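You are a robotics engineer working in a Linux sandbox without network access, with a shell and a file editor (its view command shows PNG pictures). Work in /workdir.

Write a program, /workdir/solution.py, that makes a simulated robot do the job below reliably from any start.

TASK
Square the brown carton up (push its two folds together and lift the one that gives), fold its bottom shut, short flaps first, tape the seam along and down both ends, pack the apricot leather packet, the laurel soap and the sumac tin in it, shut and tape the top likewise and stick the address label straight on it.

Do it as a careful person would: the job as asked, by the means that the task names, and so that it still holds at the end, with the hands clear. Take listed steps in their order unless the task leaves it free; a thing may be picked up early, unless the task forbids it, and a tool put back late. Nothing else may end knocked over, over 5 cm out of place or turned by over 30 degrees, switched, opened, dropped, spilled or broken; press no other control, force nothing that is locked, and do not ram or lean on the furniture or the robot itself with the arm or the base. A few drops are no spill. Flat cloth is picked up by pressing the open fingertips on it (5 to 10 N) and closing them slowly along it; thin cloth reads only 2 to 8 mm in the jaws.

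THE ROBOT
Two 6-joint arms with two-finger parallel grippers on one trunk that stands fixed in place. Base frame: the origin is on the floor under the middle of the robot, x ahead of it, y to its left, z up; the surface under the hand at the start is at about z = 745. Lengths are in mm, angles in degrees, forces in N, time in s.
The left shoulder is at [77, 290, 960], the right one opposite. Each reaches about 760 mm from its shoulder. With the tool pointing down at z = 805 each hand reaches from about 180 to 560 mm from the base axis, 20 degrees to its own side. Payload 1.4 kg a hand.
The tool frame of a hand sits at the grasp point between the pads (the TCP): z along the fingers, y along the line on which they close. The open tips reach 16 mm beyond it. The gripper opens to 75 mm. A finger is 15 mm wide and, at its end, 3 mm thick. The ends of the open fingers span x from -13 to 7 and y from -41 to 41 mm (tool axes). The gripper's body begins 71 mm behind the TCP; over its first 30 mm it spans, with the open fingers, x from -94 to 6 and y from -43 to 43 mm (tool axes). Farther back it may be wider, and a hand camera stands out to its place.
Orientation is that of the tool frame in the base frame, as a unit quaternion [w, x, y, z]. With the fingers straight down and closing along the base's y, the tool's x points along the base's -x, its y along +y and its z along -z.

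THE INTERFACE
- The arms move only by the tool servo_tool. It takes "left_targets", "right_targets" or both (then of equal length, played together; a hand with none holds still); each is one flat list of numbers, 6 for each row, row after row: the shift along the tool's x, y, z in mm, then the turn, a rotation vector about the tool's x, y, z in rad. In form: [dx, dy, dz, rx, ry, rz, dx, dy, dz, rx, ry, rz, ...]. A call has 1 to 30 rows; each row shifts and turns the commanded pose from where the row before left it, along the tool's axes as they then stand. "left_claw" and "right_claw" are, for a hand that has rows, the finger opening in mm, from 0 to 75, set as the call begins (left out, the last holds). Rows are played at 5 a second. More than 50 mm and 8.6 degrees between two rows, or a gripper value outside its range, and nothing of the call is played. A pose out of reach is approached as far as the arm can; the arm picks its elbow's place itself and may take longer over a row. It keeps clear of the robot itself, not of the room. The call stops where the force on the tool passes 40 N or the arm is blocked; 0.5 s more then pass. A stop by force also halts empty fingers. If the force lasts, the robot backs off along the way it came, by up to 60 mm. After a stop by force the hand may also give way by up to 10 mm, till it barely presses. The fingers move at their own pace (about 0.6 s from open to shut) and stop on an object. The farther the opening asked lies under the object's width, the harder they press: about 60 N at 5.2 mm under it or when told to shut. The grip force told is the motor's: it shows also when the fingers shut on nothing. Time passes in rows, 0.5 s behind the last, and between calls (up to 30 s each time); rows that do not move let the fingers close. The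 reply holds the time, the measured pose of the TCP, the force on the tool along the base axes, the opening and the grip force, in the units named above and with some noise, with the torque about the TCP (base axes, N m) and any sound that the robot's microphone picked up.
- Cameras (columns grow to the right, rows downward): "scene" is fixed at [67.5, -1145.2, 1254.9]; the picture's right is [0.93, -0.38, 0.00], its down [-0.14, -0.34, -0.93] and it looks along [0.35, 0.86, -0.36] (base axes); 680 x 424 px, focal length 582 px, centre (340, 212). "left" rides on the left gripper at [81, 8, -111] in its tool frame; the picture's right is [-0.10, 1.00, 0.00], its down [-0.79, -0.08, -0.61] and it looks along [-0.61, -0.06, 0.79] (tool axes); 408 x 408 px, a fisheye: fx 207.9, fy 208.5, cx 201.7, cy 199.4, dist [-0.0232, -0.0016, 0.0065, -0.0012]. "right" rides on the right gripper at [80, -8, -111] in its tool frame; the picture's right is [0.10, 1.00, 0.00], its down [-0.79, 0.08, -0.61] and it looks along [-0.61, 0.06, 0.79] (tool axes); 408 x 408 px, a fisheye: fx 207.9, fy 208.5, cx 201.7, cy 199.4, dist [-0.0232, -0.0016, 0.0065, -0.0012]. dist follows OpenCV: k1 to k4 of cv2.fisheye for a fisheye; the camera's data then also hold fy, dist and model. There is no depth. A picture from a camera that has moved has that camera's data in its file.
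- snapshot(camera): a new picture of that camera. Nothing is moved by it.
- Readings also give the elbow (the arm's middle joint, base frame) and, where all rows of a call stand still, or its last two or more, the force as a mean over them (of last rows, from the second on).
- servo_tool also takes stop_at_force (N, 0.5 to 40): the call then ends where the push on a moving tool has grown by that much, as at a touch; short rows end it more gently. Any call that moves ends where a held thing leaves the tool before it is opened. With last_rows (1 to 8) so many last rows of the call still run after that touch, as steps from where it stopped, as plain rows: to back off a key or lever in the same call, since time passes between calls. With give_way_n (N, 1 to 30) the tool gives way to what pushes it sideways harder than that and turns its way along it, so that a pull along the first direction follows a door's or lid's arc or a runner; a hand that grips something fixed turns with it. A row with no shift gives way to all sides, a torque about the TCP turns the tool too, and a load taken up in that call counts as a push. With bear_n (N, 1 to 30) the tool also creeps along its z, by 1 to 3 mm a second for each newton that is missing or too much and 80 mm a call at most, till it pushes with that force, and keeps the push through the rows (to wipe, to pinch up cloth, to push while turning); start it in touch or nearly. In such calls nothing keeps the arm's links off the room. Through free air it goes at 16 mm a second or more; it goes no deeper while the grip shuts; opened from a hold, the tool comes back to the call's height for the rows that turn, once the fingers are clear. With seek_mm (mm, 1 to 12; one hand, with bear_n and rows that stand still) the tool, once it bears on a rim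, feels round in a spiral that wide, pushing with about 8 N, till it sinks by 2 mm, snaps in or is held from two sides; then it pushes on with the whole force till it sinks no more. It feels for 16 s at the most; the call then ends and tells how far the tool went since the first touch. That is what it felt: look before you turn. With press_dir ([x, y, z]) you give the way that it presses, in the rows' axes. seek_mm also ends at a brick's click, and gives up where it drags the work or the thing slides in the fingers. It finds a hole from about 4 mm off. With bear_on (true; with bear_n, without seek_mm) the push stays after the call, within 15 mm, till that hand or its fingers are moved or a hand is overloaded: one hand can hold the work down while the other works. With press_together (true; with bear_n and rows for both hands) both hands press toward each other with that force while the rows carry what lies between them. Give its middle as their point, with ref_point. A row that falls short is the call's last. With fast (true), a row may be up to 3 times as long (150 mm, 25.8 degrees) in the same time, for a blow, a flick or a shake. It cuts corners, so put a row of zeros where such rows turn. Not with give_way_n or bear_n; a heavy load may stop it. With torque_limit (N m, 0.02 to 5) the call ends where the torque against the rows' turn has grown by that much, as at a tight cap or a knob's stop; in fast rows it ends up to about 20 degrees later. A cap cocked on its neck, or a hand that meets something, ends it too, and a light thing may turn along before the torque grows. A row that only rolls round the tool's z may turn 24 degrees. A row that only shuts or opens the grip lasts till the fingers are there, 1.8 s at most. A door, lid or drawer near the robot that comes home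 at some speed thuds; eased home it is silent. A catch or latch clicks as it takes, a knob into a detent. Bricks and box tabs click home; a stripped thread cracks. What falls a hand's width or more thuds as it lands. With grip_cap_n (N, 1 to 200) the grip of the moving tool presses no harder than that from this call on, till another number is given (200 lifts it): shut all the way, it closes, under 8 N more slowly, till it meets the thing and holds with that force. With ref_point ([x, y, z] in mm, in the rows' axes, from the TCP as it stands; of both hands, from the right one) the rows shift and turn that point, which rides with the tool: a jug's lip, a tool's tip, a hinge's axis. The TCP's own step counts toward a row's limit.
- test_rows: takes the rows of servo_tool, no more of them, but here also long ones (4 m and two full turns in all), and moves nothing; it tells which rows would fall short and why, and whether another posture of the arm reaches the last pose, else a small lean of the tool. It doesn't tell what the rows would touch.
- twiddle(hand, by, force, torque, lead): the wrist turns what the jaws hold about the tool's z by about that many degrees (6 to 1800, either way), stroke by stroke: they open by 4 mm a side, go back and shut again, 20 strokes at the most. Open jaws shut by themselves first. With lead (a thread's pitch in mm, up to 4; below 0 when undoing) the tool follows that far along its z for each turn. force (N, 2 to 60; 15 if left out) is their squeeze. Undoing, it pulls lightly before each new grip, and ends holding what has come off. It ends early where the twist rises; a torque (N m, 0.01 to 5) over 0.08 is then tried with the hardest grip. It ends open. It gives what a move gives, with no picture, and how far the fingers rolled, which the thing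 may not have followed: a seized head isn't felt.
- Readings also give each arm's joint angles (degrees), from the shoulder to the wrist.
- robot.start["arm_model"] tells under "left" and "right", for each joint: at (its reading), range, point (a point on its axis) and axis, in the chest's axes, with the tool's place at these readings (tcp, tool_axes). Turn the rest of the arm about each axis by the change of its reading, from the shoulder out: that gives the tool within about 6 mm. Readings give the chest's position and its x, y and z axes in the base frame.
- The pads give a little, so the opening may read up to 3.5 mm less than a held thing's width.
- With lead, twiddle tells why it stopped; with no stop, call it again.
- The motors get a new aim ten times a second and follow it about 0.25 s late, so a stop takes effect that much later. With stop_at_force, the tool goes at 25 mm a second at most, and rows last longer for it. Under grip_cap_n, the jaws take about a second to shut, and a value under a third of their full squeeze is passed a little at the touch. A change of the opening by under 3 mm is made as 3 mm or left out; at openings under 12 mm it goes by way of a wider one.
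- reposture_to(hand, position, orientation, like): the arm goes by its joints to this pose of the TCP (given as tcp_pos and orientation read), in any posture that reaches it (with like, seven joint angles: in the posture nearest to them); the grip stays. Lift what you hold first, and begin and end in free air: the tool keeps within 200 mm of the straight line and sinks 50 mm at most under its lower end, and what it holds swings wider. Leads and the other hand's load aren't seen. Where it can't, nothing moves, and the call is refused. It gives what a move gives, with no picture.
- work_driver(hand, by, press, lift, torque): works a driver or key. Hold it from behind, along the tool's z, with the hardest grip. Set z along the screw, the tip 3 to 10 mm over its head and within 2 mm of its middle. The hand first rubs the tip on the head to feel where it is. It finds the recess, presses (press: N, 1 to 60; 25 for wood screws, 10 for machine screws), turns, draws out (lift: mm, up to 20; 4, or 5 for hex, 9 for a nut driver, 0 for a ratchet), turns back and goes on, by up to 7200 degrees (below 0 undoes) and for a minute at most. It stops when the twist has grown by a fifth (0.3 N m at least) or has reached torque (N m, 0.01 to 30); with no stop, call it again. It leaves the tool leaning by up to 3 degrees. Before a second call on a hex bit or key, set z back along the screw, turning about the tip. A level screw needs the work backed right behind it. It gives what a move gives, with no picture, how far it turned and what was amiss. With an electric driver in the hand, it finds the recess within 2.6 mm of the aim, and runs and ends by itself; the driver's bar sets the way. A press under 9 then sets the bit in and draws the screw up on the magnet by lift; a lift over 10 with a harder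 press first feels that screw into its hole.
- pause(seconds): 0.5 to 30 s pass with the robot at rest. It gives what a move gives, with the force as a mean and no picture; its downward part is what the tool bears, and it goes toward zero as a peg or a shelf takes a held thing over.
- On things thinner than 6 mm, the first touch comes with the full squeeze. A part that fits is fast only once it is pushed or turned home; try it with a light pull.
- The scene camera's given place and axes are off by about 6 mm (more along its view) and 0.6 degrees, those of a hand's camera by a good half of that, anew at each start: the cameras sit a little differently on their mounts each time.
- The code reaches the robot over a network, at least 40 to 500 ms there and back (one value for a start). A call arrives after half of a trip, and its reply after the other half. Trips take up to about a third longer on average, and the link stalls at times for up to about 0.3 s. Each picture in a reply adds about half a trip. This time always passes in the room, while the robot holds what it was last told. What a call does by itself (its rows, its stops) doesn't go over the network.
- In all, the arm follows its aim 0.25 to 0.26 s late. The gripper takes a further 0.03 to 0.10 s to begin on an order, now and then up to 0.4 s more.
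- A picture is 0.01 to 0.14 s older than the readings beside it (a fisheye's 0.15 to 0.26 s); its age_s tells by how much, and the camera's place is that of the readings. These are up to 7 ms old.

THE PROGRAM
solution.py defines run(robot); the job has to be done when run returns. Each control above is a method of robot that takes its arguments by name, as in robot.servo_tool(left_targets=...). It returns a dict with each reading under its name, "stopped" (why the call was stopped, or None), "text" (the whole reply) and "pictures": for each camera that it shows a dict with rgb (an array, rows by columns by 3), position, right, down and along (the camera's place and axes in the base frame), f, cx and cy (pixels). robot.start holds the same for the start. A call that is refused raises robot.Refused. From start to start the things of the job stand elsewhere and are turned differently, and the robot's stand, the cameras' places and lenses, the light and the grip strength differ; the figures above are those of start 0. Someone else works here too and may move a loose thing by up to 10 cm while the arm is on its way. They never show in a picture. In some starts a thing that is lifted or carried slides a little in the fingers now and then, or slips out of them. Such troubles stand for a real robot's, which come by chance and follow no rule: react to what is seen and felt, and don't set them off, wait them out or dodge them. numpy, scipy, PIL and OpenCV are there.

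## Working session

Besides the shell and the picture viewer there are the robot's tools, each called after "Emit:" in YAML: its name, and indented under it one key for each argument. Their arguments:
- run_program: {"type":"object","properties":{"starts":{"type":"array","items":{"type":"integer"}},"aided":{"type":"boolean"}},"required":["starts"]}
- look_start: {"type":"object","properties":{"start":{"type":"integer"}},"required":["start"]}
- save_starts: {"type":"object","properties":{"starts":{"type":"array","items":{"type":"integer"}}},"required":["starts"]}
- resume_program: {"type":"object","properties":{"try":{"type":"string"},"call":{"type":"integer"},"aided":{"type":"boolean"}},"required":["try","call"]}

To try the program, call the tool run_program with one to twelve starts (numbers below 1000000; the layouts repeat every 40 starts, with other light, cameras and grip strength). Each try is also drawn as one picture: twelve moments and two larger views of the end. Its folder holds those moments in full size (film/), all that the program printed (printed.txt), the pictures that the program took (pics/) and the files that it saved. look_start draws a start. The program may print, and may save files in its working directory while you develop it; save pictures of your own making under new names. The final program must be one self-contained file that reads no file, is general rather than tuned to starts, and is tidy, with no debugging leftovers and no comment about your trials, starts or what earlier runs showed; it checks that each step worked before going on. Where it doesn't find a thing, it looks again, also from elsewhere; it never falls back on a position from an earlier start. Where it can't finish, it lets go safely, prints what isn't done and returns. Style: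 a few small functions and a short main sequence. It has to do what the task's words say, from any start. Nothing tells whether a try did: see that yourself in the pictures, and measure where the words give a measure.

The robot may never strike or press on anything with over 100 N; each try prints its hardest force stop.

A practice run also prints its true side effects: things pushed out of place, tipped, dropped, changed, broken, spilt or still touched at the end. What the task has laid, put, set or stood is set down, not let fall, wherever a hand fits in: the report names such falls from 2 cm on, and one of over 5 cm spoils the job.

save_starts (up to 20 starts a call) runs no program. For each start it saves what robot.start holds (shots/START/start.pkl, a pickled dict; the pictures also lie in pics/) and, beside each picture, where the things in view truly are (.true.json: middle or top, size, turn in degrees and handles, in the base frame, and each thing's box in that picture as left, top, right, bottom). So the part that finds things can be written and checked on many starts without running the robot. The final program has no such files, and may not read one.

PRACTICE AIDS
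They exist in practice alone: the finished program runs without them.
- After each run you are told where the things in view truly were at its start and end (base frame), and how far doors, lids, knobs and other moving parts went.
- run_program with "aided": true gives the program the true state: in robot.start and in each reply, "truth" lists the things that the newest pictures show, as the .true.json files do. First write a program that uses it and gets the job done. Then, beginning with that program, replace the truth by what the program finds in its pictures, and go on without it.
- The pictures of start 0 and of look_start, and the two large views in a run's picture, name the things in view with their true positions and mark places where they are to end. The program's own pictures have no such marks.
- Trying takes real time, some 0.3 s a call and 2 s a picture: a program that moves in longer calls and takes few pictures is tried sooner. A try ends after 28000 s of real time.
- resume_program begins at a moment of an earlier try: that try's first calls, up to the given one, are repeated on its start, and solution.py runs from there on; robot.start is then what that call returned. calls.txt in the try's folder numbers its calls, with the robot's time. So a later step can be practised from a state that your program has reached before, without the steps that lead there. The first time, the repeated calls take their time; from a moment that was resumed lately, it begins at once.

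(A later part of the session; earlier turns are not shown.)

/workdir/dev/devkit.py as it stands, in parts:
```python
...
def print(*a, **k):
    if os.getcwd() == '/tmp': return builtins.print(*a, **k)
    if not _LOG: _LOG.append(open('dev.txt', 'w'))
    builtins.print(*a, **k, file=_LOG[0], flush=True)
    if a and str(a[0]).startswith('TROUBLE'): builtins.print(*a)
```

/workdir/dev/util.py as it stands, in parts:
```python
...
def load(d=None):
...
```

Emit:
run_program:
  starts: [0,2,3,7,12,14,18,23]
  aided: true

```text
start 0: the program ran to its end; ended at 595 s after 263 calls; force stops 0; side effects: parcel back bottom is still touched; parcel front bottom is still touched; parcel gun is still touched; picture: runs/079_start0/film.png
truly, at the start (base frame, mm): apricot leather packet middle [465.0, 384.0, 760.0], turned -177.0 degrees; brown carton inside top [351.0, -27.0, 823.0], turned -79.0 degrees; laurel soap middle [343.0, -368.0, 766.0], turned -74.0 degrees; sumac tin middle [440.0, -346.0, 763.0], turned -78.0 degrees; address label middle [473.0, 246.0, 825.0], turned -177.0 degrees; brown carton back bottom flap middle [337.0, -183.0, 756.0], turned to 0.0 degrees (shut 90.0, open 0.0); brown carton right bottom flap middle [348.0, -216.0, 749.0], turned to -0.0 degrees (shut 90.0, open 0.0); brown carton left bottom flap middle [305.0, 0.0, 753.0], turned to 0.0 degrees (shut 90.0, open 0.0); brown carton left wall middle [393.0, 17.0, 753.0], turned to 2.0 degrees (shut 90.0, open 0.0); brown carton back wall middle [429.0, -164.0, 756.0], turned to 178.0 degrees (shut 90.0, open 0.0); label feeder middle [475.0, 213.0, 787.0], turned -177.0 degrees; brown carton front bottom flap middle [308.0, -36.0, 747.0], turned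 to 0.0 degrees (shut 90.0, open 0.0); brown carton right wall middle [436.0, -199.0, 749.0], turned to 2.0 degrees (shut 90.0, open 0.0); brown carton left top flap middle [481.0, 35.0, 753.0], turned to 0.0 degrees (shut 90.0, open 0.0); brown carton back top flap middle [521.0, -146.0, 756.0], turned to 0.0 degrees (shut 90.0, open 0.0); brown carton right top flap middle [524.0, -181.0, 749.0], turned to -0.0 degrees (shut 90.0, open 0.0)
truly, at the end (base frame, mm): brown carton middle [420.0, -121.0, 876.0], turned 16.0 degrees; apricot leather packet middle [465.0, 384.0, 760.0], turned -177.0 degrees; brown carton inside top [399.0, -47.0, 926.0], turned 16.0 degrees; laurel soap middle [343.0, -369.0, 766.0], turned -74.0 degrees; sumac tin middle [440.0, -346.0, 763.0], turned -78.0 degrees; address label middle [473.0, 246.0, 825.0], turned -177.0 degrees; brown carton left bottom flap middle [329.0, -67.0, 925.0], turned to 95.4 degrees (shut 90.0, open 0.0); brown carton left wall middle [292.0, -78.0, 876.0], turned to 89.5 degrees (shut 90.0, open 0.0); red tape gun middle [536.0, -13.0, 1047.0], turned 16.0 degrees; brown carton back bottom flap middle [390.0, -10.0, 932.0], turned to 90.7 degrees (shut 90.0, open 0.0); brown carton front bottom flap middle [410.0, -84.0, 932.0], turned to 90.6 degrees (shut 90.0, open 0.0); brown carton back wall middle [379.0, 27.0, 876.0], turned to 90.5 degrees (shut 90.0, open 0.0); brown carton right bottom flap middle [471.0, -27.0, 924.0], turned to 96.6 degrees (shut 90.0, open 0.0); brown carton left top flap middle [292.0, -78.0, 786.0], turned to -0.3 degrees (shut 90.0, open 0.0); brown carton back top flap middle [380.0, 25.0, 783.0], turned to 3.1 degrees (shut 90.0, open 0.0); brown carton front top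 flap middle [420.0, -122.0, 783.0], turned to -0.8 degrees (shut 90.0, open 0.0)
truly, parts that move: brown carton back bottom flap turns from 90 (shut) to 0 (open) degrees: 0 at the start, -58.9 to 90.7 on the way, 90.7 at the end; brown carton right bottom flap turns from 90 (shut) to 0 (open) degrees: -0 at the start, -0.8 to 158.7 on the way, 96.6 at the end; brown carton left bottom flap turns from 90 (shut) to 0 (open) degrees: 0 at the start, 0 to 149.1 on the way, 95.4 at the end; brown carton left wall turns from 90 (shut) to 0 (open) degrees: 2 at the start, 2 to 135 on the way, 89.5 at the end; brown carton back wall turns from 90 (shut) to 0 (open) degrees: 178 at the start, 45 to 178 on the way, 90.5 at the end; brown carton front bottom flap turns from 90 (shut) to 0 (open) degrees: 0 at the start, 0 to 90.6 on the way, 90.6 at the end; brown carton right wall turns from 90 (shut) to 0 (open) degrees: 2 at the start, 2 to 135 on the way, 90.1 at the end; brown carton left top flap turns from 90 (shut) to 0 (open) degrees: 0 at the start, -0.3 to 0 on the way, -0.3 at the end
TROUBLE the right hand cannot reach [ 502.  -18. 1081.] ['tape_bottom', 'tape', 'tape_far_end', 'roll', 'move', 'solve']

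start 2: the program ran to its end; ended at 1175 s after 476 calls; force stops 0; side effects: parcel back top is still touched; parcel right top is still touched; picture: runs/079_start2/film.png
truly, at the start (base frame, mm): apricot leather packet middle [303.0, 278.0, 760.0], turned -106.0 degrees; brown carton inside top [369.0, -52.0, 823.0], turned -91.0 degrees; laurel soap middle [296.0, -395.0, 766.0], turned -81.0 degrees; sumac tin middle [396.0, -386.0, 763.0], turned -85.0 degrees; address label middle [436.0, 240.0, 825.0], turned -106.0 degrees; brown carton back bottom flap middle [321.0, -201.0, 756.0], turned to 0.0 degrees (shut 90.0, open 0.0); brown carton right bottom flap middle [324.0, -236.0, 749.0], turned to -0.0 degrees (shut 90.0, open 0.0); brown carton front bottom flap middle [324.0, -51.0, 747.0], turned to 0.0 degrees (shut 90.0, open 0.0); brown carton left bottom flap middle [329.0, -16.0, 753.0], turned to 0.0 degrees (shut 90.0, open 0.0); brown carton back wall middle [415.0, -203.0, 756.0], turned to 178.0 degrees (shut 90.0, open 0.0); brown carton right wall middle [414.0, -239.0, 749.0], turned to 2.0 degrees (shut 90.0, open 0.0); brown carton left wall middle [419.0, -18.0, 753.0], turned to 2.0 degrees (shut 90.0, open 0.0); brown carton back top flap middle [508.0, -206.0, 756.0], turned to 0.0 degrees (shut 90.0, open 0.0); label tray middle [395.0, 252.0, 751.0], turned -106.0 degrees; brown carton right top flap middle [504.0, -241.0, 749.0], turned to -0.0 degrees (shut 90.0, open 0.0); label feeder middle [468.0, 231.0, 787.0], turned -106.0 degrees
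truly, at the end (base frame, mm): brown carton middle [452.0, -131.0, 802.0], turned -164.0 degrees; address label middle [436.0, 240.0, 825.0], turned -106.0 degrees; brown carton right top flap middle [339.0, -83.0, 887.0], turned to 31.9 degrees (shut 90.0, open 0.0); brown carton back top flap middle [403.0, 13.0, 896.0], turned to 1.5 degrees (shut 90.0, open 0.0); brown carton left top flap middle [499.0, -39.0, 847.0], turned to 100.9 degrees (shut 90.0, open 0.0); brown carton right wall middle [320.0, -90.0, 802.0], turned to 87.4 degrees (shut 90.0, open 0.0); brown carton front top flap middle [452.0, -131.0, 896.0], turned to 0.4 degrees (shut 90.0, open 0.0); brown carton left wall middle [534.0, -27.0, 802.0], turned to 87.4 degrees (shut 90.0, open 0.0); brown carton back wall middle [403.0, 14.0, 802.0], turned to 92.6 degrees (shut 90.0, open 0.0); brown carton front bottom flap middle [441.0, -95.0, 747.0], turned to 90.1 degrees (shut 90.0, open 0.0); label feeder middle [468.0, 231.0, 787.0], turned -106.0 degrees; label tray middle [395.0, 252.0, 751.0], turned -106.0 degrees; carton leaflet middle [726.0, -112.0, 878.0], turned -83.0 degrees; tape gun tray middle [369.0, -473.0, 751.0], turned -86.0 degrees
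truly, parts that move: brown carton back bottom flap turns from 90 (shut) to 0 (open) degrees: 0 at the start, -60.6 to 90.5 on the way, 90.1 at the end; brown carton right bottom flap turns from 90 (shut) to 0 (open) degrees: -0 at the start, -0 to 161.8 on the way, 90 at the end; brown carton front bottom flap turns from 90 (shut) to 0 (open) degrees: 0 at the start, 0 to 90.4 on the way, 90.1 at the end; brown carton left bottom flap turns from 90 (shut) to 0 (open) degrees: 0 at the start, 0 to 150.6 on the way, 89.8 at the end; brown carton back wall turns from 90 (shut) to 0 (open) degrees: 178 at the start, 45 to 178 on the way, 92.6 at the end; brown carton right wall turns from 90 (shut) to 0 (open) degrees: 2 at the start, 2 to 135 on the way, 87.4 at the end; brown carton left wall turns from 90 (shut) to 0 (open) degrees: 2 at the start, 2 to 135 on the way, 87.4 at the end; brown carton back top flap turns from 90 (shut) to 0 (open) degrees: 0 at the start, -1.4 to 2.6 on the way, 1.5 at the end
TROUBLE the near flap does not fold ['fold_top', 'fold_short', 'bend', 'press']

start 3: the program ran to its end; ended at 187 s after 104 calls; force stops 0; side effects: none; picture: runs/079_start3/film.png
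truly, at the start (base frame, mm): apricot leather packet middle [493.0, 368.0, 760.0], turned -177.0 degrees; brown carton inside top [376.0, 0.0, 823.0], turned -106.0 degrees; laurel soap middle [368.0, -363.0, 766.0], turned -93.0 degrees; sumac tin middle [467.0, -374.0, 763.0], turned -97.0 degrees; address label middle [500.0, 230.0, 825.0], turned -177.0 degrees; brown carton back bottom flap middle [293.0, -133.0, 756.0], turned to 0.0 degrees (shut 90.0, open 0.0); brown carton back wall middle [383.0, -158.0, 756.0], turned to 178.0 degrees (shut 90.0, open 0.0); brown carton left bottom flap middle [347.0, 44.0, 753.0], turned to 0.0 degrees (shut 90.0, open 0.0); brown carton front bottom flap middle [334.0, 12.0, 747.0], turned to 0.0 degrees (shut 90.0, open 0.0); brown carton back top flap middle [474.0, -183.0, 756.0], turned to 0.0 degrees (shut 90.0, open 0.0); brown carton left wall middle [433.0, 20.0, 753.0], turned to 2.0 degrees (shut 90.0, open 0.0); brown carton front top flap middle [514.0, -39.0, 747.0], turned to 0.0 degrees (shut 90.0, open 0.0); label feeder middle [502.0, 197.0, 787.0], turned -177.0 degrees; brown carton left top flap middle [520.0, -4.0, 753.0], turned to 0.0 degrees (shut 90.0, open 0.0); label tray middle [498.0, 273.0, 751.0], turned -177.0 degrees; tape gun tray middle [422.0, -453.0, 751.0], turned -97.0 degrees
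truly, at the end (base frame, mm): brown carton middle [425.0, -22.0, 747.0], turned -70.0 degrees; apricot leather packet middle [493.0, 368.0, 760.0], turned -177.0 degrees; brown carton inside top [379.0, -39.0, 823.0], turned -70.0 degrees; laurel soap middle [368.0, -363.0, 766.0], turned -93.0 degrees; sumac tin middle [467.0, -374.0, 763.0], turned -97.0 degrees; address label middle [500.0, 230.0, 825.0], turned -177.0 degrees; brown carton left wall middle [413.0, 11.0, 753.0], turned to 2.0 degrees (shut 90.0, open 0.0); brown carton back wall middle [477.0, -162.0, 756.0], turned to 178.0 degrees (shut 90.0, open 0.0); brown carton front bottom flap middle [337.0, -54.0, 747.0], turned to 0.0 degrees (shut 90.0, open 0.0); brown carton front top flap middle [513.0, 11.0, 747.0], turned to 0.0 degrees (shut 90.0, open 0.0); brown carton left bottom flap middle [329.0, -20.0, 753.0], turned to 0.0 degrees (shut 90.0, open 0.0); brown carton left top flap middle [498.0, 42.0, 753.0], turned to 0.0 degrees (shut 90.0, open 0.0); brown carton back bottom flap middle [389.0, -195.0, 756.0], turned to 0.0 degrees (shut 90.0, open 0.0); brown carton back top flap middle [565.0, -130.0, 756.0], turned to 0.0 degrees (shut 90.0, open 0.0); red tape gun middle [415.0, -498.0, 779.0], turned -7.0 degrees; tape gun tray middle [422.0, -453.0, 751.0], turned -97.0 degrees
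truly, parts that move: brown carton back bottom flap turns from 90 (shut) to 0 (open) degrees: 0 at the start, 0 to 0 on the way, 0 at the end; brown carton back wall turns from 90 (shut) to 0 (open) degrees: 178 at the start, 178 to 178 on the way, 178 at the end; brown carton left bottom flap turns from 90 (shut) to 0 (open) degrees: 0 at the start, 0 to 0 on the way, 0 at the end; brown carton front bottom flap turns from 90 (shut) to 0 (open) degrees: 0 at the start, 0 to 0 on the way, 0 at the end; brown carton back top flap turns from 90 (shut) to 0 (open) degrees: 0 at the start, 0 to 0 on the way, 0 at the end; brown carton left wall turns from 90 (shut) to 0 (open) degrees: 2 at the start, 2 to 2 on the way, 2 at the end; brown carton front top flap turns from 90 (shut) to 0 (open) degrees: 0 at the start, 0 to 0.3 on the way, 0 at the end; brown carton left top flap turns from 90 (shut) to 0 (open) degrees: 0 at the start, 0 to 0 on the way, 0 at the end
TROUBLE the right hand cannot reach [ 317. -178.  812.] ['crack_open', 'hook_flap', 'meet', 'go', 'posture']

start 7: the program ran to its end; ended at 962 s after 422 calls; force stops 0; side effects: none; picture: runs/079_start7/film.png
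truly, at the start (base frame, mm): apricot leather packet middle [354.0, 422.0, 760.0], turned 172.0 degrees; brown carton inside top [398.0, -18.0, 823.0], turned -90.0 degrees; laurel soap middle [422.0, -321.0, 766.0], turned -85.0 degrees; sumac tin middle [522.0, -317.0, 763.0], turned -89.0 degrees; address label middle [335.0, 285.0, 825.0], turned 172.0 degrees; label feeder middle [331.0, 253.0, 787.0], turned 172.0 degrees; brown carton back bottom flap middle [354.0, -168.0, 756.0], turned to 0.0 degrees (shut 90.0, open 0.0); brown carton front bottom flap middle [353.0, -18.0, 747.0], turned to 0.0 degrees (shut 90.0, open 0.0); brown carton left bottom flap middle [357.0, 17.0, 753.0], turned to 0.0 degrees (shut 90.0, open 0.0); label tray middle [341.0, 328.0, 751.0], turned 172.0 degrees; brown carton back wall middle [448.0, -167.0, 756.0], turned to 178.0 degrees (shut 90.0, open 0.0); brown carton left wall middle [447.0, 18.0, 753.0], turned to 2.0 degrees (shut 90.0, open 0.0); brown carton left top flap middle [537.0, 18.0, 753.0], turned to 0.0 degrees (shut 90.0, open 0.0); brown carton back top flap middle [542.0, -167.0, 756.0], turned to 0.0 degrees (shut 90.0, open 0.0); brown carton front top flap middle [541.0, -17.0, 747.0], turned to 0.0 degrees (shut 90.0, open 0.0)
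truly, at the end (base frame, mm): brown carton middle [473.0, -138.0, 802.0], turned -165.0 degrees; apricot leather packet middle [462.0, -98.0, 762.0], turned -164.0 degrees; brown carton inside top [453.0, -63.0, 753.0], turned -165.0 degrees; laurel soap middle [450.0, -26.0, 765.0], turned -73.0 degrees; sumac tin middle [522.0, -317.0, 763.0], turned -89.0 degrees; address label middle [335.0, 285.0, 825.0], turned 172.0 degrees; tape gun tray middle [489.0, -403.0, 751.0], turned -89.0 degrees; brown carton front top flap middle [472.0, -137.0, 896.0], turned to 1.2 degrees (shut 90.0, open 0.0); red tape gun middle [489.0, -447.0, 779.0], turned -1.0 degrees; brown carton front bottom flap middle [463.0, -101.0, 747.0], turned to 90.3 degrees (shut 90.0, open 0.0); brown carton right top flap middle [342.0, -93.0, 892.0], turned to 0.1 degrees (shut 90.0, open 0.0); brown carton right wall middle [341.0, -93.0, 802.0], turned to 87.4 degrees (shut 90.0, open 0.0); brown carton right bottom flap middle [378.0, -82.0, 751.0], turned to 90.0 degrees (shut 90.0, open 0.0); label feeder middle [331.0, 253.0, 787.0], turned 172.0 degrees; label tray middle [341.0, 328.0, 751.0], turned 172.0 degrees; brown carton left bottom flap middle [521.0, -47.0, 751.0], turned to 90.0 degrees (shut 90.0, open 0.0)
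truly, parts that move: brown carton back bottom flap turns from 90 (shut) to 0 (open) degrees: 0 at the start, -60.4 to 90.5 on the way, 90.3 at the end; brown carton front bottom flap turns from 90 (shut) to 0 (open) degrees: 0 at the start, 0 to 90.4 on the way, 90.3 at the end; brown carton left bottom flap turns from 90 (shut) to 0 (open) degrees: 0 at the start, 0 to 150.2 on the way, 90 at the end; brown carton back wall turns from 90 (shut) to 0 (open) degrees: 178 at the start, 45 to 178 on the way, 92.6 at the end; brown carton left wall turns from 90 (shut) to 0 (open) degrees: 2 at the start, 2 to 135 on the way, 87.4 at the end; brown carton left top flap turns from 90 (shut) to 0 (open) degrees: 0 at the start, -3.1 to 0 on the way, -1.4 at the end; brown carton back top flap turns from 90 (shut) to 0 (open) degrees: 0 at the start, -1.4 to 3 on the way, 1 at the end; brown carton front top flap turns from 90 (shut) to 0 (open) degrees: 0 at the start, -0.7 to 9.4 on the way, 1.2 at the end
TROUBLE the right hand has no room to work ['pack', 'pack_item', 'pick', 'grip_for', 'choose']

start 12: the program ran to its end; ended at 607 s after 286 calls; force stops 0; side effects: parcel left bottom is still touched; parcel gun is still touched; parcel back bottom is still touched; picture: runs/079_start12/film.png
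truly, at the start (base frame, mm): apricot leather packet middle [453.0, 384.0, 760.0], turned -163.0 degrees; brown carton inside top [454.0, -32.0, 823.0], turned -87.0 degrees; laurel soap middle [398.0, -347.0, 766.0], turned -82.0 degrees; sumac tin middle [498.0, -338.0, 763.0], turned -86.0 degrees; address label middle [492.0, 252.0, 825.0], turned -163.0 degrees; brown carton back bottom flap middle [417.0, -184.0, 756.0], turned to 0.0 degrees (shut 90.0, open 0.0); brown carton right bottom flap middle [423.0, -219.0, 749.0], turned to -0.0 degrees (shut 90.0, open 0.0); brown carton left bottom flap middle [412.0, 1.0, 753.0], turned to 0.0 degrees (shut 90.0, open 0.0); brown carton front bottom flap middle [410.0, -34.0, 747.0], turned to 0.0 degrees (shut 90.0, open 0.0); brown carton back wall middle [511.0, -179.0, 756.0], turned to 178.0 degrees (shut 90.0, open 0.0); brown carton right wall middle [513.0, -214.0, 749.0], turned to 2.0 degrees (shut 90.0, open 0.0); label feeder middle [502.0, 220.0, 787.0], turned -163.0 degrees; brown carton left wall middle [502.0, 6.0, 753.0], turned to 2.0 degrees (shut 90.0, open 0.0); label tray middle [480.0, 293.0, 751.0], turned -163.0 degrees; brown carton back top flap middle [605.0, -174.0, 756.0], turned to 0.0 degrees (shut 90.0, open 0.0); tape gun tray middle [469.0, -425.0, 751.0], turned -86.0 degrees
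truly, at the end (base frame, mm): brown carton middle [389.0, -212.0, 876.0], turned -2.0 degrees; apricot leather packet middle [453.0, 384.0, 760.0], turned -163.0 degrees; brown carton inside top [392.0, -135.0, 926.0], turned -2.0 degrees; laurel soap middle [398.0, -347.0, 766.0], turned -82.0 degrees; sumac tin middle [498.0, -338.0, 763.0], turned -86.0 degrees; address label middle [492.0, 252.0, 825.0], turned -163.0 degrees; brown carton left bottom flap middle [301.0, -132.0, 895.0], turned to 151.4 degrees (shut 90.0, open 0.0); brown carton left wall middle [283.0, -131.0, 876.0], turned to 87.4 degrees (shut 90.0, open 0.0); red tape gun middle [470.0, -59.0, 1098.0], turned 26.0 degrees; brown carton back wall middle [401.0, -59.0, 876.0], turned to 92.6 degrees (shut 90.0, open 0.0); brown carton back bottom flap middle [400.0, -85.0, 960.0], turned to 43.3 degrees (shut 90.0, open 0.0); brown carton front bottom flap middle [390.0, -181.0, 955.0], turned to 53.2 degrees (shut 90.0, open 0.0); brown carton left top flap middle [283.0, -131.0, 787.0], turned to -0.0 degrees (shut 90.0, open 0.0); brown carton back top flap middle [401.0, -57.0, 783.0], turned to -1.7 degrees (shut 90.0, open 0.0); brown carton right bottom flap middle [469.0, -137.0, 925.0], turned to 95.2 degrees (shut 90.0, open 0.0); brown carton front top flap middle [389.0, -211.0, 783.0], turned to 1.8 degrees (shut 90.0, open 0.0)
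truly, parts that move: brown carton back bottom flap turns from 90 (shut) to 0 (open) degrees: 0 at the start, -58.9 to 53.4 on the way, 43.3 at the end; brown carton right bottom flap turns from 90 (shut) to 0 (open) degrees: -0 at the start, -0.1 to 157 on the way, 95.2 at the end; brown carton left bottom flap turns from 90 (shut) to 0 (open) degrees: 0 at the start, 0 to 151.4 on the way, 151.4 at the end; brown carton front bottom flap turns from 90 (shut) to 0 (open) degrees: 0 at the start, 0 to 90.3 on the way, 53.2 at the end; brown carton back wall turns from 90 (shut) to 0 (open) degrees: 178 at the start, 45 to 178 on the way, 92.6 at the end; brown carton right wall turns from 90 (shut) to 0 (open) degrees: 2 at the start, 2 to 135 on the way, 89.1 at the end; brown carton left wall turns from 90 (shut) to 0 (open) degrees: 2 at the start, 2 to 135 on the way, 87.4 at the end; brown carton back top flap turns from 90 (shut) to 0 (open) degrees: 0 at the start, -3.1 to 3 on the way, -1.7 at the end
TROUBLE the roller has lost the top ['tape_bottom', 'tape', 'tape_seam', 'lay_tape']

start 14: the program ran to its end; ended at 1397 s after 550 calls; force stops 0; side effects: none; picture: runs/079_start14/film.png
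truly, at the start (base frame, mm): apricot leather packet middle [402.0, 390.0, 760.0], turned -170.0 degrees; brown carton inside top [446.0, -24.0, 823.0], turned -90.0 degrees; laurel soap middle [360.0, -362.0, 766.0], turned -90.0 degrees; sumac tin middle [460.0, -366.0, 763.0], turned -94.0 degrees; address label middle [427.0, 255.0, 825.0], turned -170.0 degrees; brown carton back bottom flap middle [402.0, -174.0, 756.0], turned to 0.0 degrees (shut 90.0, open 0.0); brown carton right bottom flap middle [406.0, -209.0, 749.0], turned to -0.0 degrees (shut 90.0, open 0.0); brown carton left bottom flap middle [406.0, 11.0, 753.0], turned to 0.0 degrees (shut 90.0, open 0.0); label feeder middle [433.0, 222.0, 787.0], turned -170.0 degrees; brown carton front bottom flap middle [402.0, -24.0, 747.0], turned to 0.0 degrees (shut 90.0, open 0.0); brown carton back wall middle [496.0, -173.0, 756.0], turned to 178.0 degrees (shut 90.0, open 0.0); brown carton right wall middle [496.0, -209.0, 749.0], turned to 2.0 degrees (shut 90.0, open 0.0); brown carton left wall middle [495.0, 12.0, 753.0], turned to 2.0 degrees (shut 90.0, open 0.0); label tray middle [420.0, 297.0, 751.0], turned -170.0 degrees; brown carton back top flap middle [590.0, -173.0, 756.0], turned to 0.0 degrees (shut 90.0, open 0.0); brown carton right top flap middle [586.0, -208.0, 749.0], turned to -0.0 degrees (shut 90.0, open 0.0)
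truly, at the end (base frame, mm): brown carton middle [508.0, -149.0, 802.0], turned -134.0 degrees; address label middle [427.0, 255.0, 825.0], turned -170.0 degrees; brown carton back top flap middle [392.0, -46.0, 896.0], turned to -1.1 degrees (shut 90.0, open 0.0); brown carton front top flap middle [511.0, -152.0, 896.0], turned to -5.8 degrees (shut 90.0, open 0.0); brown carton right top flap middle [398.0, -150.0, 858.0], turned to 84.6 degrees (shut 90.0, open 0.0); brown carton left top flap middle [518.0, -29.0, 889.0], turned to 23.5 degrees (shut 90.0, open 0.0); brown carton right wall middle [373.0, -179.0, 802.0], turned to 87.6 degrees (shut 90.0, open 0.0); brown carton back wall middle [393.0, -47.0, 802.0], turned to 92.4 degrees (shut 90.0, open 0.0); brown carton left wall middle [528.0, -17.0, 802.0], turned to 87.6 degrees (shut 90.0, open 0.0); label feeder middle [433.0, 222.0, 787.0], turned -170.0 degrees; tape gun tray middle [420.0, -449.0, 751.0], turned -94.0 degrees; red tape gun middle [417.0, -491.0, 779.0], turned -3.0 degrees; carton leaflet middle [807.0, -115.0, 878.0], turned -103.0 degrees; pane tray middle [500.0, -403.0, 595.0], turned -90.0 degrees; label tray middle [420.0, 297.0, 751.0], turned -170.0 degrees
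truly, parts that move: brown carton back bottom flap turns from 90 (shut) to 0 (open) degrees: 0 at the start, -61.4 to 90.4 on the way, 90 at the end; brown carton right bottom flap turns from 90 (shut) to 0 (open) degrees: -0 at the start, -0 to 165.7 on the way, 89.7 at the end; brown carton left bottom flap turns from 90 (shut) to 0 (open) degrees: 0 at the start, 0 to 148.9 on the way, 89.7 at the end; brown carton front bottom flap turns from 90 (shut) to 0 (open) degrees: 0 at the start, 0 to 90.3 on the way, 90 at the end; brown carton back wall turns from 90 (shut) to 0 (open) degrees: 178 at the start, 45 to 178 on the way, 92.4 at the end; brown carton right wall turns from 90 (shut) to 0 (open) degrees: 2 at the start, 2 to 135 on the way, 87.6 at the end; brown carton left wall turns from 90 (shut) to 0 (open) degrees: 2 at the start, 2 to 135 on the way, 87.6 at the end; brown carton back top flap turns from 90 (shut) to 0 (open) degrees: 0 at the start, -12.1 to 3.7 on the way, -1.1 at the end
TROUBLE what the right hand held has slipped out ['fold_top', 'fold_long', 'see_box', 'look_round', 'go', 'play', '<genexpr>', '_spy_send', 'send']

start 18: the program ran to its end; ended at 750 s after 349 calls; force stops 0; side effects: none; picture: runs/079_start18/film.png
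truly, at the start (base frame, mm): apricot leather packet middle [364.0, 280.0, 760.0], turned -90.0 degrees; brown carton inside top [400.0, 2.0, 823.0], turned -90.0 degrees; laurel soap middle [399.0, -300.0, 766.0], turned -88.0 degrees; sumac tin middle [499.0, -301.0, 763.0], turned -92.0 degrees; address label middle [502.0, 279.0, 825.0], turned -90.0 degrees; brown carton back bottom flap middle [356.0, -148.0, 756.0], turned to 0.0 degrees (shut 90.0, open 0.0); brown carton left bottom flap middle [360.0, 37.0, 753.0], turned to 0.0 degrees (shut 90.0, open 0.0); brown carton right bottom flap middle [360.0, -183.0, 749.0], turned to -0.0 degrees (shut 90.0, open 0.0); brown carton front bottom flap middle [356.0, 2.0, 747.0], turned to 0.0 degrees (shut 90.0, open 0.0); brown carton back wall middle [450.0, -148.0, 756.0], turned to 178.0 degrees (shut 90.0, open 0.0); brown carton left wall middle [450.0, 37.0, 753.0], turned to 2.0 degrees (shut 90.0, open 0.0); label tray middle [459.0, 279.0, 751.0], turned -90.0 degrees; brown carton left top flap middle [540.0, 37.0, 753.0], turned to 0.0 degrees (shut 90.0, open 0.0); brown carton back top flap middle [544.0, -148.0, 756.0], turned to 0.0 degrees (shut 90.0, open 0.0); brown carton right top flap middle [540.0, -183.0, 749.0], turned to -0.0 degrees (shut 90.0, open 0.0); label feeder middle [535.0, 279.0, 787.0], turned -90.0 degrees
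truly, at the end (base frame, mm): brown carton middle [434.0, -159.0, 876.0], turned 13.0 degrees; apricot leather packet middle [364.0, 280.0, 760.0], turned -90.0 degrees; brown carton inside top [416.0, -84.0, 926.0], turned 13.0 degrees; laurel soap middle [399.0, -299.0, 766.0], turned -88.0 degrees; sumac tin middle [499.0, -301.0, 763.0], turned -92.0 degrees; address label middle [502.0, 279.0, 825.0], turned -90.0 degrees; brown carton back wall middle [405.0, -8.0, 876.0], turned to 92.6 degrees (shut 90.0, open 0.0); brown carton back bottom flap middle [414.0, -45.0, 932.0], turned to 90.5 degrees (shut 90.0, open 0.0); brown carton back top flap middle [405.0, -8.0, 783.0], turned to 0.0 degrees (shut 90.0, open 0.0); brown carton right bottom flap middle [491.0, -65.0, 923.0], turned to 98.4 degrees (shut 90.0, open 0.0); brown carton right wall middle [528.0, -58.0, 876.0], turned to 87.4 degrees (shut 90.0, open 0.0); brown carton left bottom flap middle [348.0, -102.0, 926.0], turned to 93.1 degrees (shut 90.0, open 0.0); brown carton front bottom flap middle [425.0, -122.0, 932.0], turned to 90.4 degrees (shut 90.0, open 0.0); brown carton left wall middle [311.0, -109.0, 876.0], turned to 87.4 degrees (shut 90.0, open 0.0); brown carton left top flap middle [311.0, -109.0, 787.0], turned to 0.0 degrees (shut 90.0, open 0.0); brown carton front top flap middle [434.0, -158.0, 783.0], turned to 1.4 degrees (shut 90.0, open 0.0)
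truly, parts that move: brown carton back bottom flap turns from 90 (shut) to 0 (open) degrees: 0 at the start, -59.9 to 90.5 on the way, 90.5 at the end; brown carton left bottom flap turns from 90 (shut) to 0 (open) degrees: 0 at the start, 0 to 154.4 on the way, 93.1 at the end; brown carton right bottom flap turns from 90 (shut) to 0 (open) degrees: -0 at the start, -0.1 to 161.9 on the way, 98.4 at the end; brown carton front bottom flap turns from 90 (shut) to 0 (open) degrees: 0 at the start, 0 to 90.4 on the way, 90.4 at the end; brown carton back wall turns from 90 (shut) to 0 (open) degrees: 178 at the start, 45 to 178 on the way, 92.6 at the end; brown carton left wall turns from 90 (shut) to 0 (open) degrees: 2 at the start, 2 to 135 on the way, 87.4 at the end; brown carton left top flap turns from 90 (shut) to 0 (open) degrees: 0 at the start, 0 to 0 on the way, 0 at the end; brown carton back top flap turns from 90 (shut) to 0 (open) degrees: 0 at the start, -0.5 to 2.3 on the way, 0 at the end
TROUBLE the flap is not between the fingers ['turn_over', 'set_upright']

start 23: the program ran to its end; ended at 840 s after 348 calls; force stops 0; side effects: none; picture: runs/079_start23/film.png
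truly, at the start (base frame, mm): apricot leather packet middle [514.0, 251.0, 760.0], turned 94.0 degrees; brown carton inside top [400.0, -35.0, 823.0], turned -118.0 degrees; laurel soap middle [350.0, -377.0, 766.0], turned -94.0 degrees; sumac tin middle [450.0, -388.0, 763.0], turned -98.0 degrees; address label middle [376.0, 242.0, 825.0], turned 94.0 degrees; brown carton back bottom flap middle [291.0, -148.0, 756.0], turned to 0.0 degrees (shut 90.0, open 0.0); brown carton right bottom flap middle [278.0, -181.0, 749.0], turned to -0.0 degrees (shut 90.0, open 0.0); brown carton back wall middle [374.0, -191.0, 756.0], turned to 178.0 degrees (shut 90.0, open 0.0); brown carton right wall middle [358.0, -223.0, 749.0], turned to 2.0 degrees (shut 90.0, open 0.0); brown carton left bottom flap middle [380.0, 14.0, 753.0], turned to 0.0 degrees (shut 90.0, open 0.0); brown carton front bottom flap middle [360.0, -15.0, 747.0], turned to 0.0 degrees (shut 90.0, open 0.0); label feeder middle [343.0, 240.0, 787.0], turned 94.0 degrees; brown carton back top flap middle [457.0, -235.0, 756.0], turned to 0.0 degrees (shut 90.0, open 0.0); brown carton right top flap middle [437.0, -264.0, 749.0], turned to -0.0 degrees (shut 90.0, open 0.0); brown carton left wall middle [460.0, -27.0, 753.0], turned to 2.0 degrees (shut 90.0, open 0.0); label tray middle [419.0, 245.0, 751.0], turned 94.0 degrees
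truly, at the end (base frame, mm): brown carton middle [475.0, -230.0, 751.0], turned 92.0 degrees; apricot leather packet middle [514.0, 251.0, 760.0], turned 94.0 degrees; laurel soap middle [350.0, -377.0, 766.0], turned -94.0 degrees; sumac tin middle [450.0, -388.0, 763.0], turned -98.0 degrees; address label middle [376.0, 242.0, 825.0], turned 94.0 degrees; brown carton right top flap middle [386.0, -119.0, 835.0], turned to 1.2 degrees (shut 90.0, open 0.0); brown carton right wall middle [476.0, -115.0, 828.0], turned to 87.4 degrees (shut 90.0, open 0.0); brown carton left top flap middle [396.0, -341.0, 835.0], turned to 0.6 degrees (shut 90.0, open 0.0); brown carton back top flap middle [393.0, -227.0, 911.0], turned to 0.5 degrees (shut 90.0, open 0.0); brown carton left wall middle [485.0, -338.0, 828.0], turned to 87.4 degrees (shut 90.0, open 0.0); brown carton back wall middle [486.0, -223.0, 904.0], turned to 92.6 degrees (shut 90.0, open 0.0); brown carton right bottom flap middle [526.0, -150.0, 825.0], turned to 95.1 degrees (shut 90.0, open 0.0); brown carton left bottom flap middle [533.0, -298.0, 822.0], turned to 92.9 degrees (shut 90.0, open 0.0); label feeder middle [343.0, 240.0, 787.0], turned 94.0 degrees; label tray middle [419.0, 245.0, 751.0], turned 94.0 degrees; red tape gun middle [397.0, -516.0, 779.0], turned -8.0 degrees
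truly, parts that move: brown carton back bottom flap turns from 90 (shut) to 0 (open) degrees: 0 at the start, -61.2 to 90.5 on the way, 90.4 at the end; brown carton right bottom flap turns from 90 (shut) to 0 (open) degrees: -0 at the start, -0 to 158.5 on the way, 95.1 at the end; brown carton back wall turns from 90 (shut) to 0 (open) degrees: 178 at the start, 45 to 178 on the way, 92.6 at the end; brown carton right wall turns from 90 (shut) to 0 (open) degrees: 2 at the start, 2 to 135 on the way, 87.4 at the end; brown carton left bottom flap turns from 90 (shut) to 0 (open) degrees: 0 at the start, 0 to 155.1 on the way, 92.9 at the end; brown carton front bottom flap turns from 90 (shut) to 0 (open) degrees: 0 at the start, 0 to 90.4 on the way, 90.4 at the end; brown carton back top flap turns from 90 (shut) to 0 (open) degrees: 0 at the start, -0.1 to 2.1 on the way, 0.5 at the end; brown carton right top flap turns from 90 (shut) to 0 (open) degrees: -0 at the start, -0 to 1.8 on the way, 1.2 at the end
TROUBLE the flap is not between the fingers ['turn_over', 'set_upright']
```

```bash
cd /workdir; for s in 3 0; do echo "== $s"; sed -n '/checkpoint survey/,$p' runs/079_start$s/dev.txt | cut -c1-200 | ( [ $s = 0 ] && tail -32 || cat ); done; echo == 12; sed -n '/checkpoint push_folds/,$p' runs/079_start12/dev.txt | cut -c1-250 | head -42
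```

```text
== 3
checkpoint survey at call 36
36  l [373.  76. 952.] e[0. 0. 0.] a0 P[-0.3  0.1  0.6] w75 r [ 448. -167.  968.] e[0. 0. 0.] a0 P[ 0.  -0.  -0.1] w75
      soap[ 368 -363  766]y-93t0 B178 Bb0 Bt0 C[424 -14 747]y-106t0 Fb0 Ft0 L2 Lb0 Lt0 acket[493 368 760]y-177t0 c tin[ 467 -374  763]y-97t0 eeder[502 197 787]y-177t0 label[500 230 825]y-177t0
      fit [39, 41] [2.2 4.2 0.7 1.2] 0.53
flat [415.3 -16.2] -106.0 1.1 0.53
roomy [420.1 -16.5] -67.0 7 now -178
      fit [53, 55] [ 4.8  4.6 -2.8  1.5] 0.54
flat [406.9 -19.9] -74.0 1.18 0.54
      fit [67, 69] [ 2.   4.9 -0.3  1.3] 0.54
flat [416.2 -23.6] -71.0 1.16 0.54
      fit [82, 84] [ 2.5  0.6 -0.1  1.4] 0.54
flat [416.7 -23.9] -71.0 1.14 0.54
      fit [97, 99] [-1.2  4.9 -0.   1.2] 0.54
flat [416.9 -23.6] -71.0 1.15 0.54
checkpoint lay_out at call 99
99  l [356.  34. 920.] e[-2.  2.  1.] a0 P[ 0.1 -0.2 -0. ] w0 r [ 477. -196.  921.] e[ 0. -0. -2.] a0 P[-0.3  0.2  1.4] w0
     C[425 -22 747]y-70t0
TROUBLE the right hand cannot reach [ 317. -178.  812.] ['crack_open', 'hook_flap', 'meet', 'go', 'posture']
104 trouble l [433. -76. 809.] e[-1.  2. -0.] a0 P[-0.8  0.5  2.3] w50 r [ 380. -367.  999.] e[ 1.  1. -1.] a0 P[-0.5 -0.   1.2] w28
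     e gun[ 415 -498  779]y-7t0
== 0
     B45 Bb-27 C[ 504 -124  747]y-73t0 L135 R135
      fit [120, 122] [ 8.6 11.1  2.4 -1.4  4.   1.2] 0.47
checkpoint push_folds at call 122
122  l [334. -45. 986.] e[0. 1. 7.] a0 P[ 1.  -1.4 -3.1] w0 r [ 370. -239.  996.] e[-3.  0. -0.] a0 P[-0.3 -0.1  1.8] w0
     B88 C[ 504 -123  747]y-73t0 L92 R92
grip 3.0
      fit [135, 137, 139, 141] [-2.4  1.5  0.2  3.1 -4.2  0.2  3.2  4.3  1.5] 0.45
checkpoint stand_up at call 141
141  l [ 334.   17. 1103.] e[ 1. -1. -1.] a1 P[ 1.  -0.9 -1.4] w40 r [ 313. -119. 1103.] e[ 1. -1. -1.] a0 P[-0.1  0.2 -0.1] w0
     B91 Bb-28 C[ 422 -127  876]y15t90 L89 R89
10:-3 26:-15 41:1 57:12 72:10 88:0 104:13 104:4 119:-3 135:-3 150:-3 166:-1 166:-2 165 free l [468. -56. 873.] e[-5. -1. -7.] a1 P[0.5 0.  0. ] w3 r [435. -64. 976.] e[-1. -1. -2.] a0 P[-0.5 -0.2  1.9
     B93 C[ 415 -128  877]y16t90 L87 Lb4 R87 Rb100
13:7 28:-2 42:-1 57:1 71:-2 86:-3 100:-3 115:-3 129:-5 144:-2 158:0 158:-1 191 free l [330. -75. 883.] e[ 6. -3. -1.] a1 P[-0.2 -0.  -0.3] w3 r [352. -68. 980.] e[-1. -2. -2.] a0 P[-0.3 -0.1  2.5] w0
     Bb-24 C[ 417 -127  876]y16t90 Lb94 Rb97
11:-2 27:3 43:1 59:-1 74:-4 90:-4 90:-4 206 free l [412. -79. 942.] e[ 5.  0. -1.] a1 P[ 0.1 -0.8 -0.8] w3 r [ 401.  -97. 1020.] e[-2. -1. -2.] a0 P[-0.2 -0.4  0.6] w28
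     B90 Bt1 C[ 423 -123  876]y16t90 Fb53 Ft0 L90 Lb91 R90
-14:-13 1:-16 16:-8 31:-4 46:2 60:3 75:2 90:-0 90:-3 225 free l [ 386.  -27. 1023.] e[2. 1. 1.] a0 P[ 0.6 -1.1 -1.5] w28 r [ 418. -142.  934.] e[-1.  1.  2.] a1 P[-0.1 -0.3 -0.2] w70
     Bb53 C[ 421 -125  876]y15t90 Ft2 Lb90
      fit [229, 231, 233, 235] [-2.8  0.4  0.1  0.6  1.5  0.7 -2.3  1.2 -0.1] 0.43
0.43274477188522764 [100.3  92.5  55.2  53.9] 90.36280695132692
checkpoint fold_bottom at call 235
235  l [ 331.   21. 1112.] e[0. 1. 5.] a0 P[ 0.9 -0.8 -1.6] w28 r [ 311. -116. 1105.] e[ 0.  2. -2.] a0 P[-0.7 -1.4  2. ] w70
      fit [237, 239] [-5.7  1.5  4.8  3.7] 0.59
gun [ 443.6 -473.1  748.7] 10.0 1.29 0.59
slid [-0.4  1.1]
slid [5.3 5.3]
      fit [260] [0.5 1.4 0.7 0.7] 0.56
261 [138   4  73] [135.8  -0.3   2.2] [-0.1 -0.2  0.3]
262 [138   4  73] [142.1  -0.9  18. ] [ 0.4  0.7 -1.7]
TROUBLE the right hand cannot reach [ 502.  -18. 1081.] ['tape_bottom', 'tape', 'tape_far_end', 'roll', 'move', 'solve']
263 trouble l [319. -75. 937.] e[-2.  3. -3.] a1 P[ -0.    0.  -21.5] w74 r [535. -25. 898.] e[ 3. -1. 12.] a1 P[ 0.2  0.8 -1.7] w22
     Bb91 Bt3 C[ 420 -121  876]y16t90 Fb91 Ft-1 Lb95 e gun[ 536  -12 1048]y16t90
== 12
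checkpoint push_folds at call 108
108  l [372. -48. 995.] e[ 1. -0. -1.] a0 P[ 0.1 -0.3 -0.5] w0 r [ 365. -214.  992.] e[-6. -0. -5.] a1 P[-2.4 -0.9  9.7] w0
     B89 L91 R91
grip 3.1
      fit [122, 124, 126, 128] [-0.3 -1.1  0.4  1.  -2.9 -2.7  4.6  0.9  0.3] 0.39
checkpoint stand_up at call 128
128  l [ 334.   19. 1100.] e[ 1.  1. -5.] a1 P[-0.7  0.1  1.3] w40 r [ 306. -121. 1100.] e[-7. -3. -4.] a1 P[-3.1 -4.2  6.6] w0
     B91 Bb-28 C[ 434 -145  876]y13t90 Ft1 L89 R89
7:-8 22:-15 36:-3 51:6 65:11 79:4 94:3 108:-0 123:-2 137:-1 152:-3 166:-2 166:-0 152 free l [468. -61. 871.] e[-5. -2. -7.] a1 P[-1.2  1.2  2.1] w3 r [431. -71. 974.] e[-5. -2. -2.] a1 P[-2.7 -1.7  7.8] w0
     B92 C[ 425 -147  876]y13t90 L88 Lb4 R88 Rb96
15:12 31:1 46:-0 62:-2 78:-7 94:-10 110:-8 126:-6 142:-3 158:-1 158:-2 177 free l [329. -76. 881.] e[ 4. -2. -1.] a1 P[-0.4  0.8  0.4] w3 r [348. -70. 977.] e[-5. -2. -3.] a1 P[-1.  -1.1  8.5] w0
     B93 Bb-29 Bt1 C[ 423 -145  876]y13t90 L87 Lb95 R87
10:-2 26:1 42:5 58:1 74:1 90:-4 90:-4 192 free l [410. -80. 939.] e[ 3.  1. -2.] a0 P[-0.3  0.1 -0.1] w3 r [ 398.  -99. 1015.] e[-5. -2. -5.] a1 P[-3.  -3.6  6.2] w28
     B90 Bb-28 Bt2 C[ 429 -141  877]y12t90 Fb53 Ft-0 L90 Lb90 R90
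-18:-19 -3:-14 13:-7 28:-1 44:5 59:13 75:23 90:28 90:26 211 free l [ 384.  -32. 1020.] e[ 1.  3. -1.] a0 P[-0.4 -0.1  0.5] w28 r [ 418. -149.  927.] e[-3. -4. -3.] a2 P[-1.8 -1.5  5.1] w70
     B91 Bb28 C[ 429 -152  876]y13t90 Ft2 L89 R89
      fit [215, 217, 219, 221] [-6.  -6.9  0.5 -0.   0.9 -1.7 -3.7 -1.7  0.6] 0.39
0.385842161314633 [97.9 91.1 52.3 54.6] 90.14301394710357
checkpoint fold_bottom at call 221
221  l [ 332.   20. 1104.] e[-2.  3. -1.] a0 P[-0.7  0.3  1.5] w28 r [ 305. -121. 1099.] e[-7. -2. -6.] a1 P[-3.5 -4.6  7.7] w70
     Bt-1
      fit [223, 225] [-4.3 -1.6 -0.3  0. ] 0.6
gun [ 491.6 -445.2  745. ] 5.0 1.31 0.6
slid [2.2 3.7]
slid [2.7 3.4]
239 over l [ 331.   20. 1104.] e[-2.  3. -1.] a0 P[-0.7  0.3  1.5] w28 r [ 594. -493.  788.] e[-5.  2. -6.] a1 P[ 3.8  0.2 -3.3] w22
     e gun[ 466 -467  788]y3t1
242 down l [ 331.   20. 1104.] e[-2.  3. -1.] a0 P[-0.7  0.3  1.5] w28 r [ 404. -478.  761.] e[-1.  1. -0.] a2 P[ 3.6  0.1 -7.8] w22
     e gun[ 469 -468  781]y3t2
      fit [246, 248] [-4.5  4.5  4.  -1. ] 0.62
gun [ 491.2 -444.6  744. ] 4.0 1.29 0.62
slid [0.3 1.4]
slid [-0.3  2.5]
      fit [268] [-0.2  8.5 -2.1 -3.5] 0.32
269 [138   4  73] [131.3  -2.2   2.9] [-2.2 -1.9  3.9]
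270 [138   4  73] [136.3  -0.    4.5] [-2.4 -2.3  4.5]
271 [126   4  76] [115.6   0.6   1. ] [-4.  -2.5  5.4]
272 [126   4  76] [115.5   0.3   4.4] [-4.  -2.5  5.4]
273 [112.5   4.   76. ] [111.9   0.8   3.9] [-8.  -2.5  4.3]
274 [112.5   4.   76. ] [111.3   1.3   4. ] [-8.1 -2.6  4.6]
275 [112.5  26.   72. ] [108.8  -3.3  22.2] [-7.8 -1.8  4.1]
276 [112.5  26.   72. ] [108.7  -3.4  22.2] [-8.2 -2.1  5. ]
```

```bash
cd /workdir && grep -n "STOP" runs/079_start*/dev.txt | cut -c1-330; sed -n '/checkpoint lay_out/,/checkpoint push_folds/p' runs/079_start12/dev.txt | cut -c1-200
```

```text
runs/079_start14/dev.txt:200:  call 549 STOP stopped in row 4 (right hand): the held thing left the tool; the commanded pose is now the measured one
runs/079_start2/dev.txt:186:13:6 27:7   call 475 STOP ['right hand out of reach, approached as far as the arm can: row 2 (row 2: the arm would meet the other arm; short by 3.0 mm and 0.0 degrees)']
checkpoint lay_out at call 41
41  l [423.  29. 917.] e[-2. -1. -1.] a0 P[-0.1  0.5  1.5] w0 r [ 476. -211.  922.] e[-1.  2. -2.] a0 P[ 0.  -0.3  0.7] w0
     Lt0
z 0.9257895629327777 width 5.8
57 bent l [488. -86. 773.] e[ 4. -3.  4.] a2 P[ -0.4   0.5 -19.3] w50 r [ 404. -150.  826.] e[ 8. -2. -0.] a7 P[-0.  -0.8  1.8] w4
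     Bb-59 C[510 -27 747]y-84t0 Ft0
71 lifted l [429.  74. 781.] e[-1. -1.  5.] a1 P[ 1.2 -6.3 -8.3] w0 r [ 389. -115.  894.] e[-4. -7. -6.] a3 P[-1.2  3.7  1.9] w3
     B140 Bb-41 C[501 -23 751]y-85t2 L40 R40
      fit [76, 78] [ 1.6  7.9  1.7 -0.6  4.1  3.8] 0.43
checkpoint crack_open at call 78
78  l [363. -15. 934.] e[ 0.  0. -1.] a1 P[ 0.2  0.  -0.3] w0 r [ 401. -166.  937.] e[-4.  1. -3.] a1 P[-0.3 -1.5  7.5] w30
     B167 Bb-27 C[502 -24 747]y-85t0 L13 R13
floor -0.16339111622757763
85 16.095230916246855 l [473.  90. 746.] e[ 3. -5.  1.] a1 P[ 0.5 -6.2  0.2] w0 r [ 514. -268.  790.] e[-2.  7. -1.] a2 P[-2.8  6.   4.1] w0
     B164 C[503 -24 747]y-85t0 L16 R16
87 22 l [474.  89. 746.] e[ 3. -5.  1.] a1 P[ 0.8 -8.2 -0.2] w0 r [ 514. -264.  805.] e[-2.  7. -0.] a2 P[-3.4  8.1  4.5] w0
     B158 C[503 -25 747]y-85t0 L22 R22
89 40 l [473.  91. 745.] e[ 3. -4. -0.] a1 P[ 0.3 -6.   0.8] w0 r [ 512. -243.  843.] e[-1.  5. -3.] a2 P[-3.2  6.2  2.7] w0
     B142 L38 R38
91 62 l [472.  90. 746.] e[ 1. -5. -8.] a1 P[-0.7 -2.9  1.6] w0 r [ 507. -200.  882.] e[-1.  4. -1.] a2 P[-2.9  4.1 -0.2] w0
     B119 C[503 -25 747]y-84t0 L61 R61
93 76 l [470.  35. 746.] e[ -8.   5. -11.] a2 P[ 0.5 -4.1  1.1] w0 r [ 510. -228.  893.] e[-3.  7. -3.] a2 P[-2.3  3.3 -0.5] w0
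     B109 C[502 -80 748]y-83t1 L71 R71
95 92 l [481. -39. 751.] e[-4.  0. -6.] a1 P[ 0.4 -3.   1.2] w0 r [ 517. -255.  902.] e[1. 9. 1.] a3 P[-2.6  2.3 -2.4] w0
     B89 C[ 513 -154  751]y-82t2 L91 R91
102 over l [464. 124. 951.] e[1. 1. 1.] a0 P[-0.1 -0.4 -0.7] w0 r [ 497. -155.  845.] e[ -5. -15.  14.] a3 P[ 0.5  2.  -7.6] w0
     B45 C[ 517 -127  747]y-83t0 L135 R135
      fit [106, 108] [ 4.7 12.3  2.2 -1.   3.1 -0.3] 0.48
checkpoint push_folds at call 108
```

```bash
cd /workdir/dev && python3 - <<'E'
import pickle,numpy as np
np.set_printoptions(precision=1,suppress=True,linewidth=200)
d=pickle.load(open('/workdir/runs/079_start12/log.pkl','rb'))
for n,name,r in d['log']:
    if 42<=n<=60 and name=='servo_tool':
        print(n, np.array(r['right_tcp_pos'])-r['sent']['right'][:3,3], np.array(r['right_joint angles']), [l[:300] for l in r['text'].split('\n') if ':' not in l[:25] or not l.startswith(('left_','right_','time','chest'))])
E
sed -n 44,60p ../runs/079_start12/calls.txt | cut -c1-220
```

```text
42 [-0.6  0.5 -2.4] [-13.3   4.1   0.   94.9  59.4  90.1   0. ] ["right joints allow a turn about the tool's z of: [120.0, -120.0]"]
43 [-0.7  0.5 -2.6] [-13.3   4.1   0.   94.9  59.4  90.1   0. ] ["left joints allow a turn about the tool's z of: [120.0, -120.0]"]
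44 [-0.6  0.3 -2.7] [-13.3   4.1   0.   94.9  59.3  90.1   0. ] ["left joints allow a turn about the tool's z of: [140.0, -90.0]"]
45 [-1.   0.4 -2.6] [-13.3   4.1   0.   94.9  59.5  90.1   0.1] ["right joints allow a turn about the tool's z of: [120.0, -120.0]"]
46 [ 0.1 -1.9 -2.6] [ 18.6  13.2   0.  166.2 -49.8  90.5  90.2] ["right joints allow a turn about the tool's z of: [20.0, -220.0]"]
47 [ 0.6 -1.7 -0.2] [ 18.6  28.9   0.  165.9 -66.4  90.6  90.4] ["left joints allow a turn about the tool's z of: [140.0, -90.0]", "right joints allow a turn about the tool's z of: [20.0, -220.0]"]
48 [-0.8 -0.5  2.2] [ 18.9  34.6   0.  165.6 -72.1  90.7  90.5] ["left joints allow a turn about the tool's z of: [140.0, -90.0]", "right joints allow a turn about the tool's z of: [20.0, -220.0]"]
49 [ 6.9  3.  12.1] [ 18.8  35.6   0.  165.8 -73.7  90.5  90.6] ["left joints allow a turn about the tool's z of: [140.0, -90.0]", "right joints allow a turn about the tool's z of: [20.0, -210.0]"]
50 [-3.7 -0.9 -4.2] [ 17.2  32.1   0.  161.9 -65.2  89.4  89.2] ["right joints allow a turn about the tool's z of: [20.0, -220.0]"]
51 [-36.2  -0.5 -38.7] [ 17.   30.9   0.  161.5 -63.1  90.   89.5] ["right joints allow a turn about the tool's z of: [20.0, -100.0]"]
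52 [-13.9  -2.4 -18.6] [ 16.6  32.8   0.  162.7 -70.3  90.2  92.6] ["right joints allow a turn about the tool's z of: [20.0, -210.0]"]
53 [ -5.5  -6.9 -16.5] [ 16.5  26.5   0.  162.5 -65.2  90.1  93.7] ["right joints allow a turn about the tool's z of: [20.0, -210.0]"]
54 [-13.5  -7.1 -32. ] [ 16.2  21.    0.  160.2 -55.3  90.2  93.6] ["right joints allow a turn about the tool's z of: [20.0, -210.0]"]
55 [-22.5  -6.6 -42.6] [ 15.7  15.6   0.  155.9 -41.4  89.9  93.5] ["right joints allow a turn about the tool's z of: [20.0, -120.0]"]
56 [-29.2  -5.6 -32.1] [ 15.   12.3   0.  139.7  -8.5  89.2  93.2] ["right joints allow a turn about the tool's z of: [0.0, -70.0]"]
58 [15.6 -2.4  7.2] [ 16.5  22.2   0.  161.2 -57.7  90.8  93.6] ["right joints allow a turn about the tool's z of: [20.0, -220.0]"]
59 [ 3.2 -1.9 -1.4] [ 16.7  22.4   0.  162.4 -57.4  89.7  89.9] ["right joints allow a turn about the tool's z of: [20.0, -220.0]"]
60 [ 0.3  0.8 -3.9] [ 16.2   8.6   0.  167.9 -48.7  88.7  89. ] ["left joints allow a turn about the tool's z of: [140.0, -90.0]", "right joints allow a turn about the tool's z of: [20.0, -220.0]"]
44 83.1 s servo_tool
45 84.5 s servo_tool
46 88.4 s servo_tool
47 89.3 s servo_tool
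48 90.5 s servo_tool
49 92.1 s servo_tool
50 93.8 s servo_tool
51 95.0 s servo_tool
52 96.8 s servo_tool
53 98.2 s servo_tool
54 99.9 s servo_tool
55 102.0 s servo_tool
56 104.2 s servo_tool
57 104.2 s snapshot
58 105.8 s servo_tool
59 107.4 s servo_tool
60 109.1 s servo_tool
```

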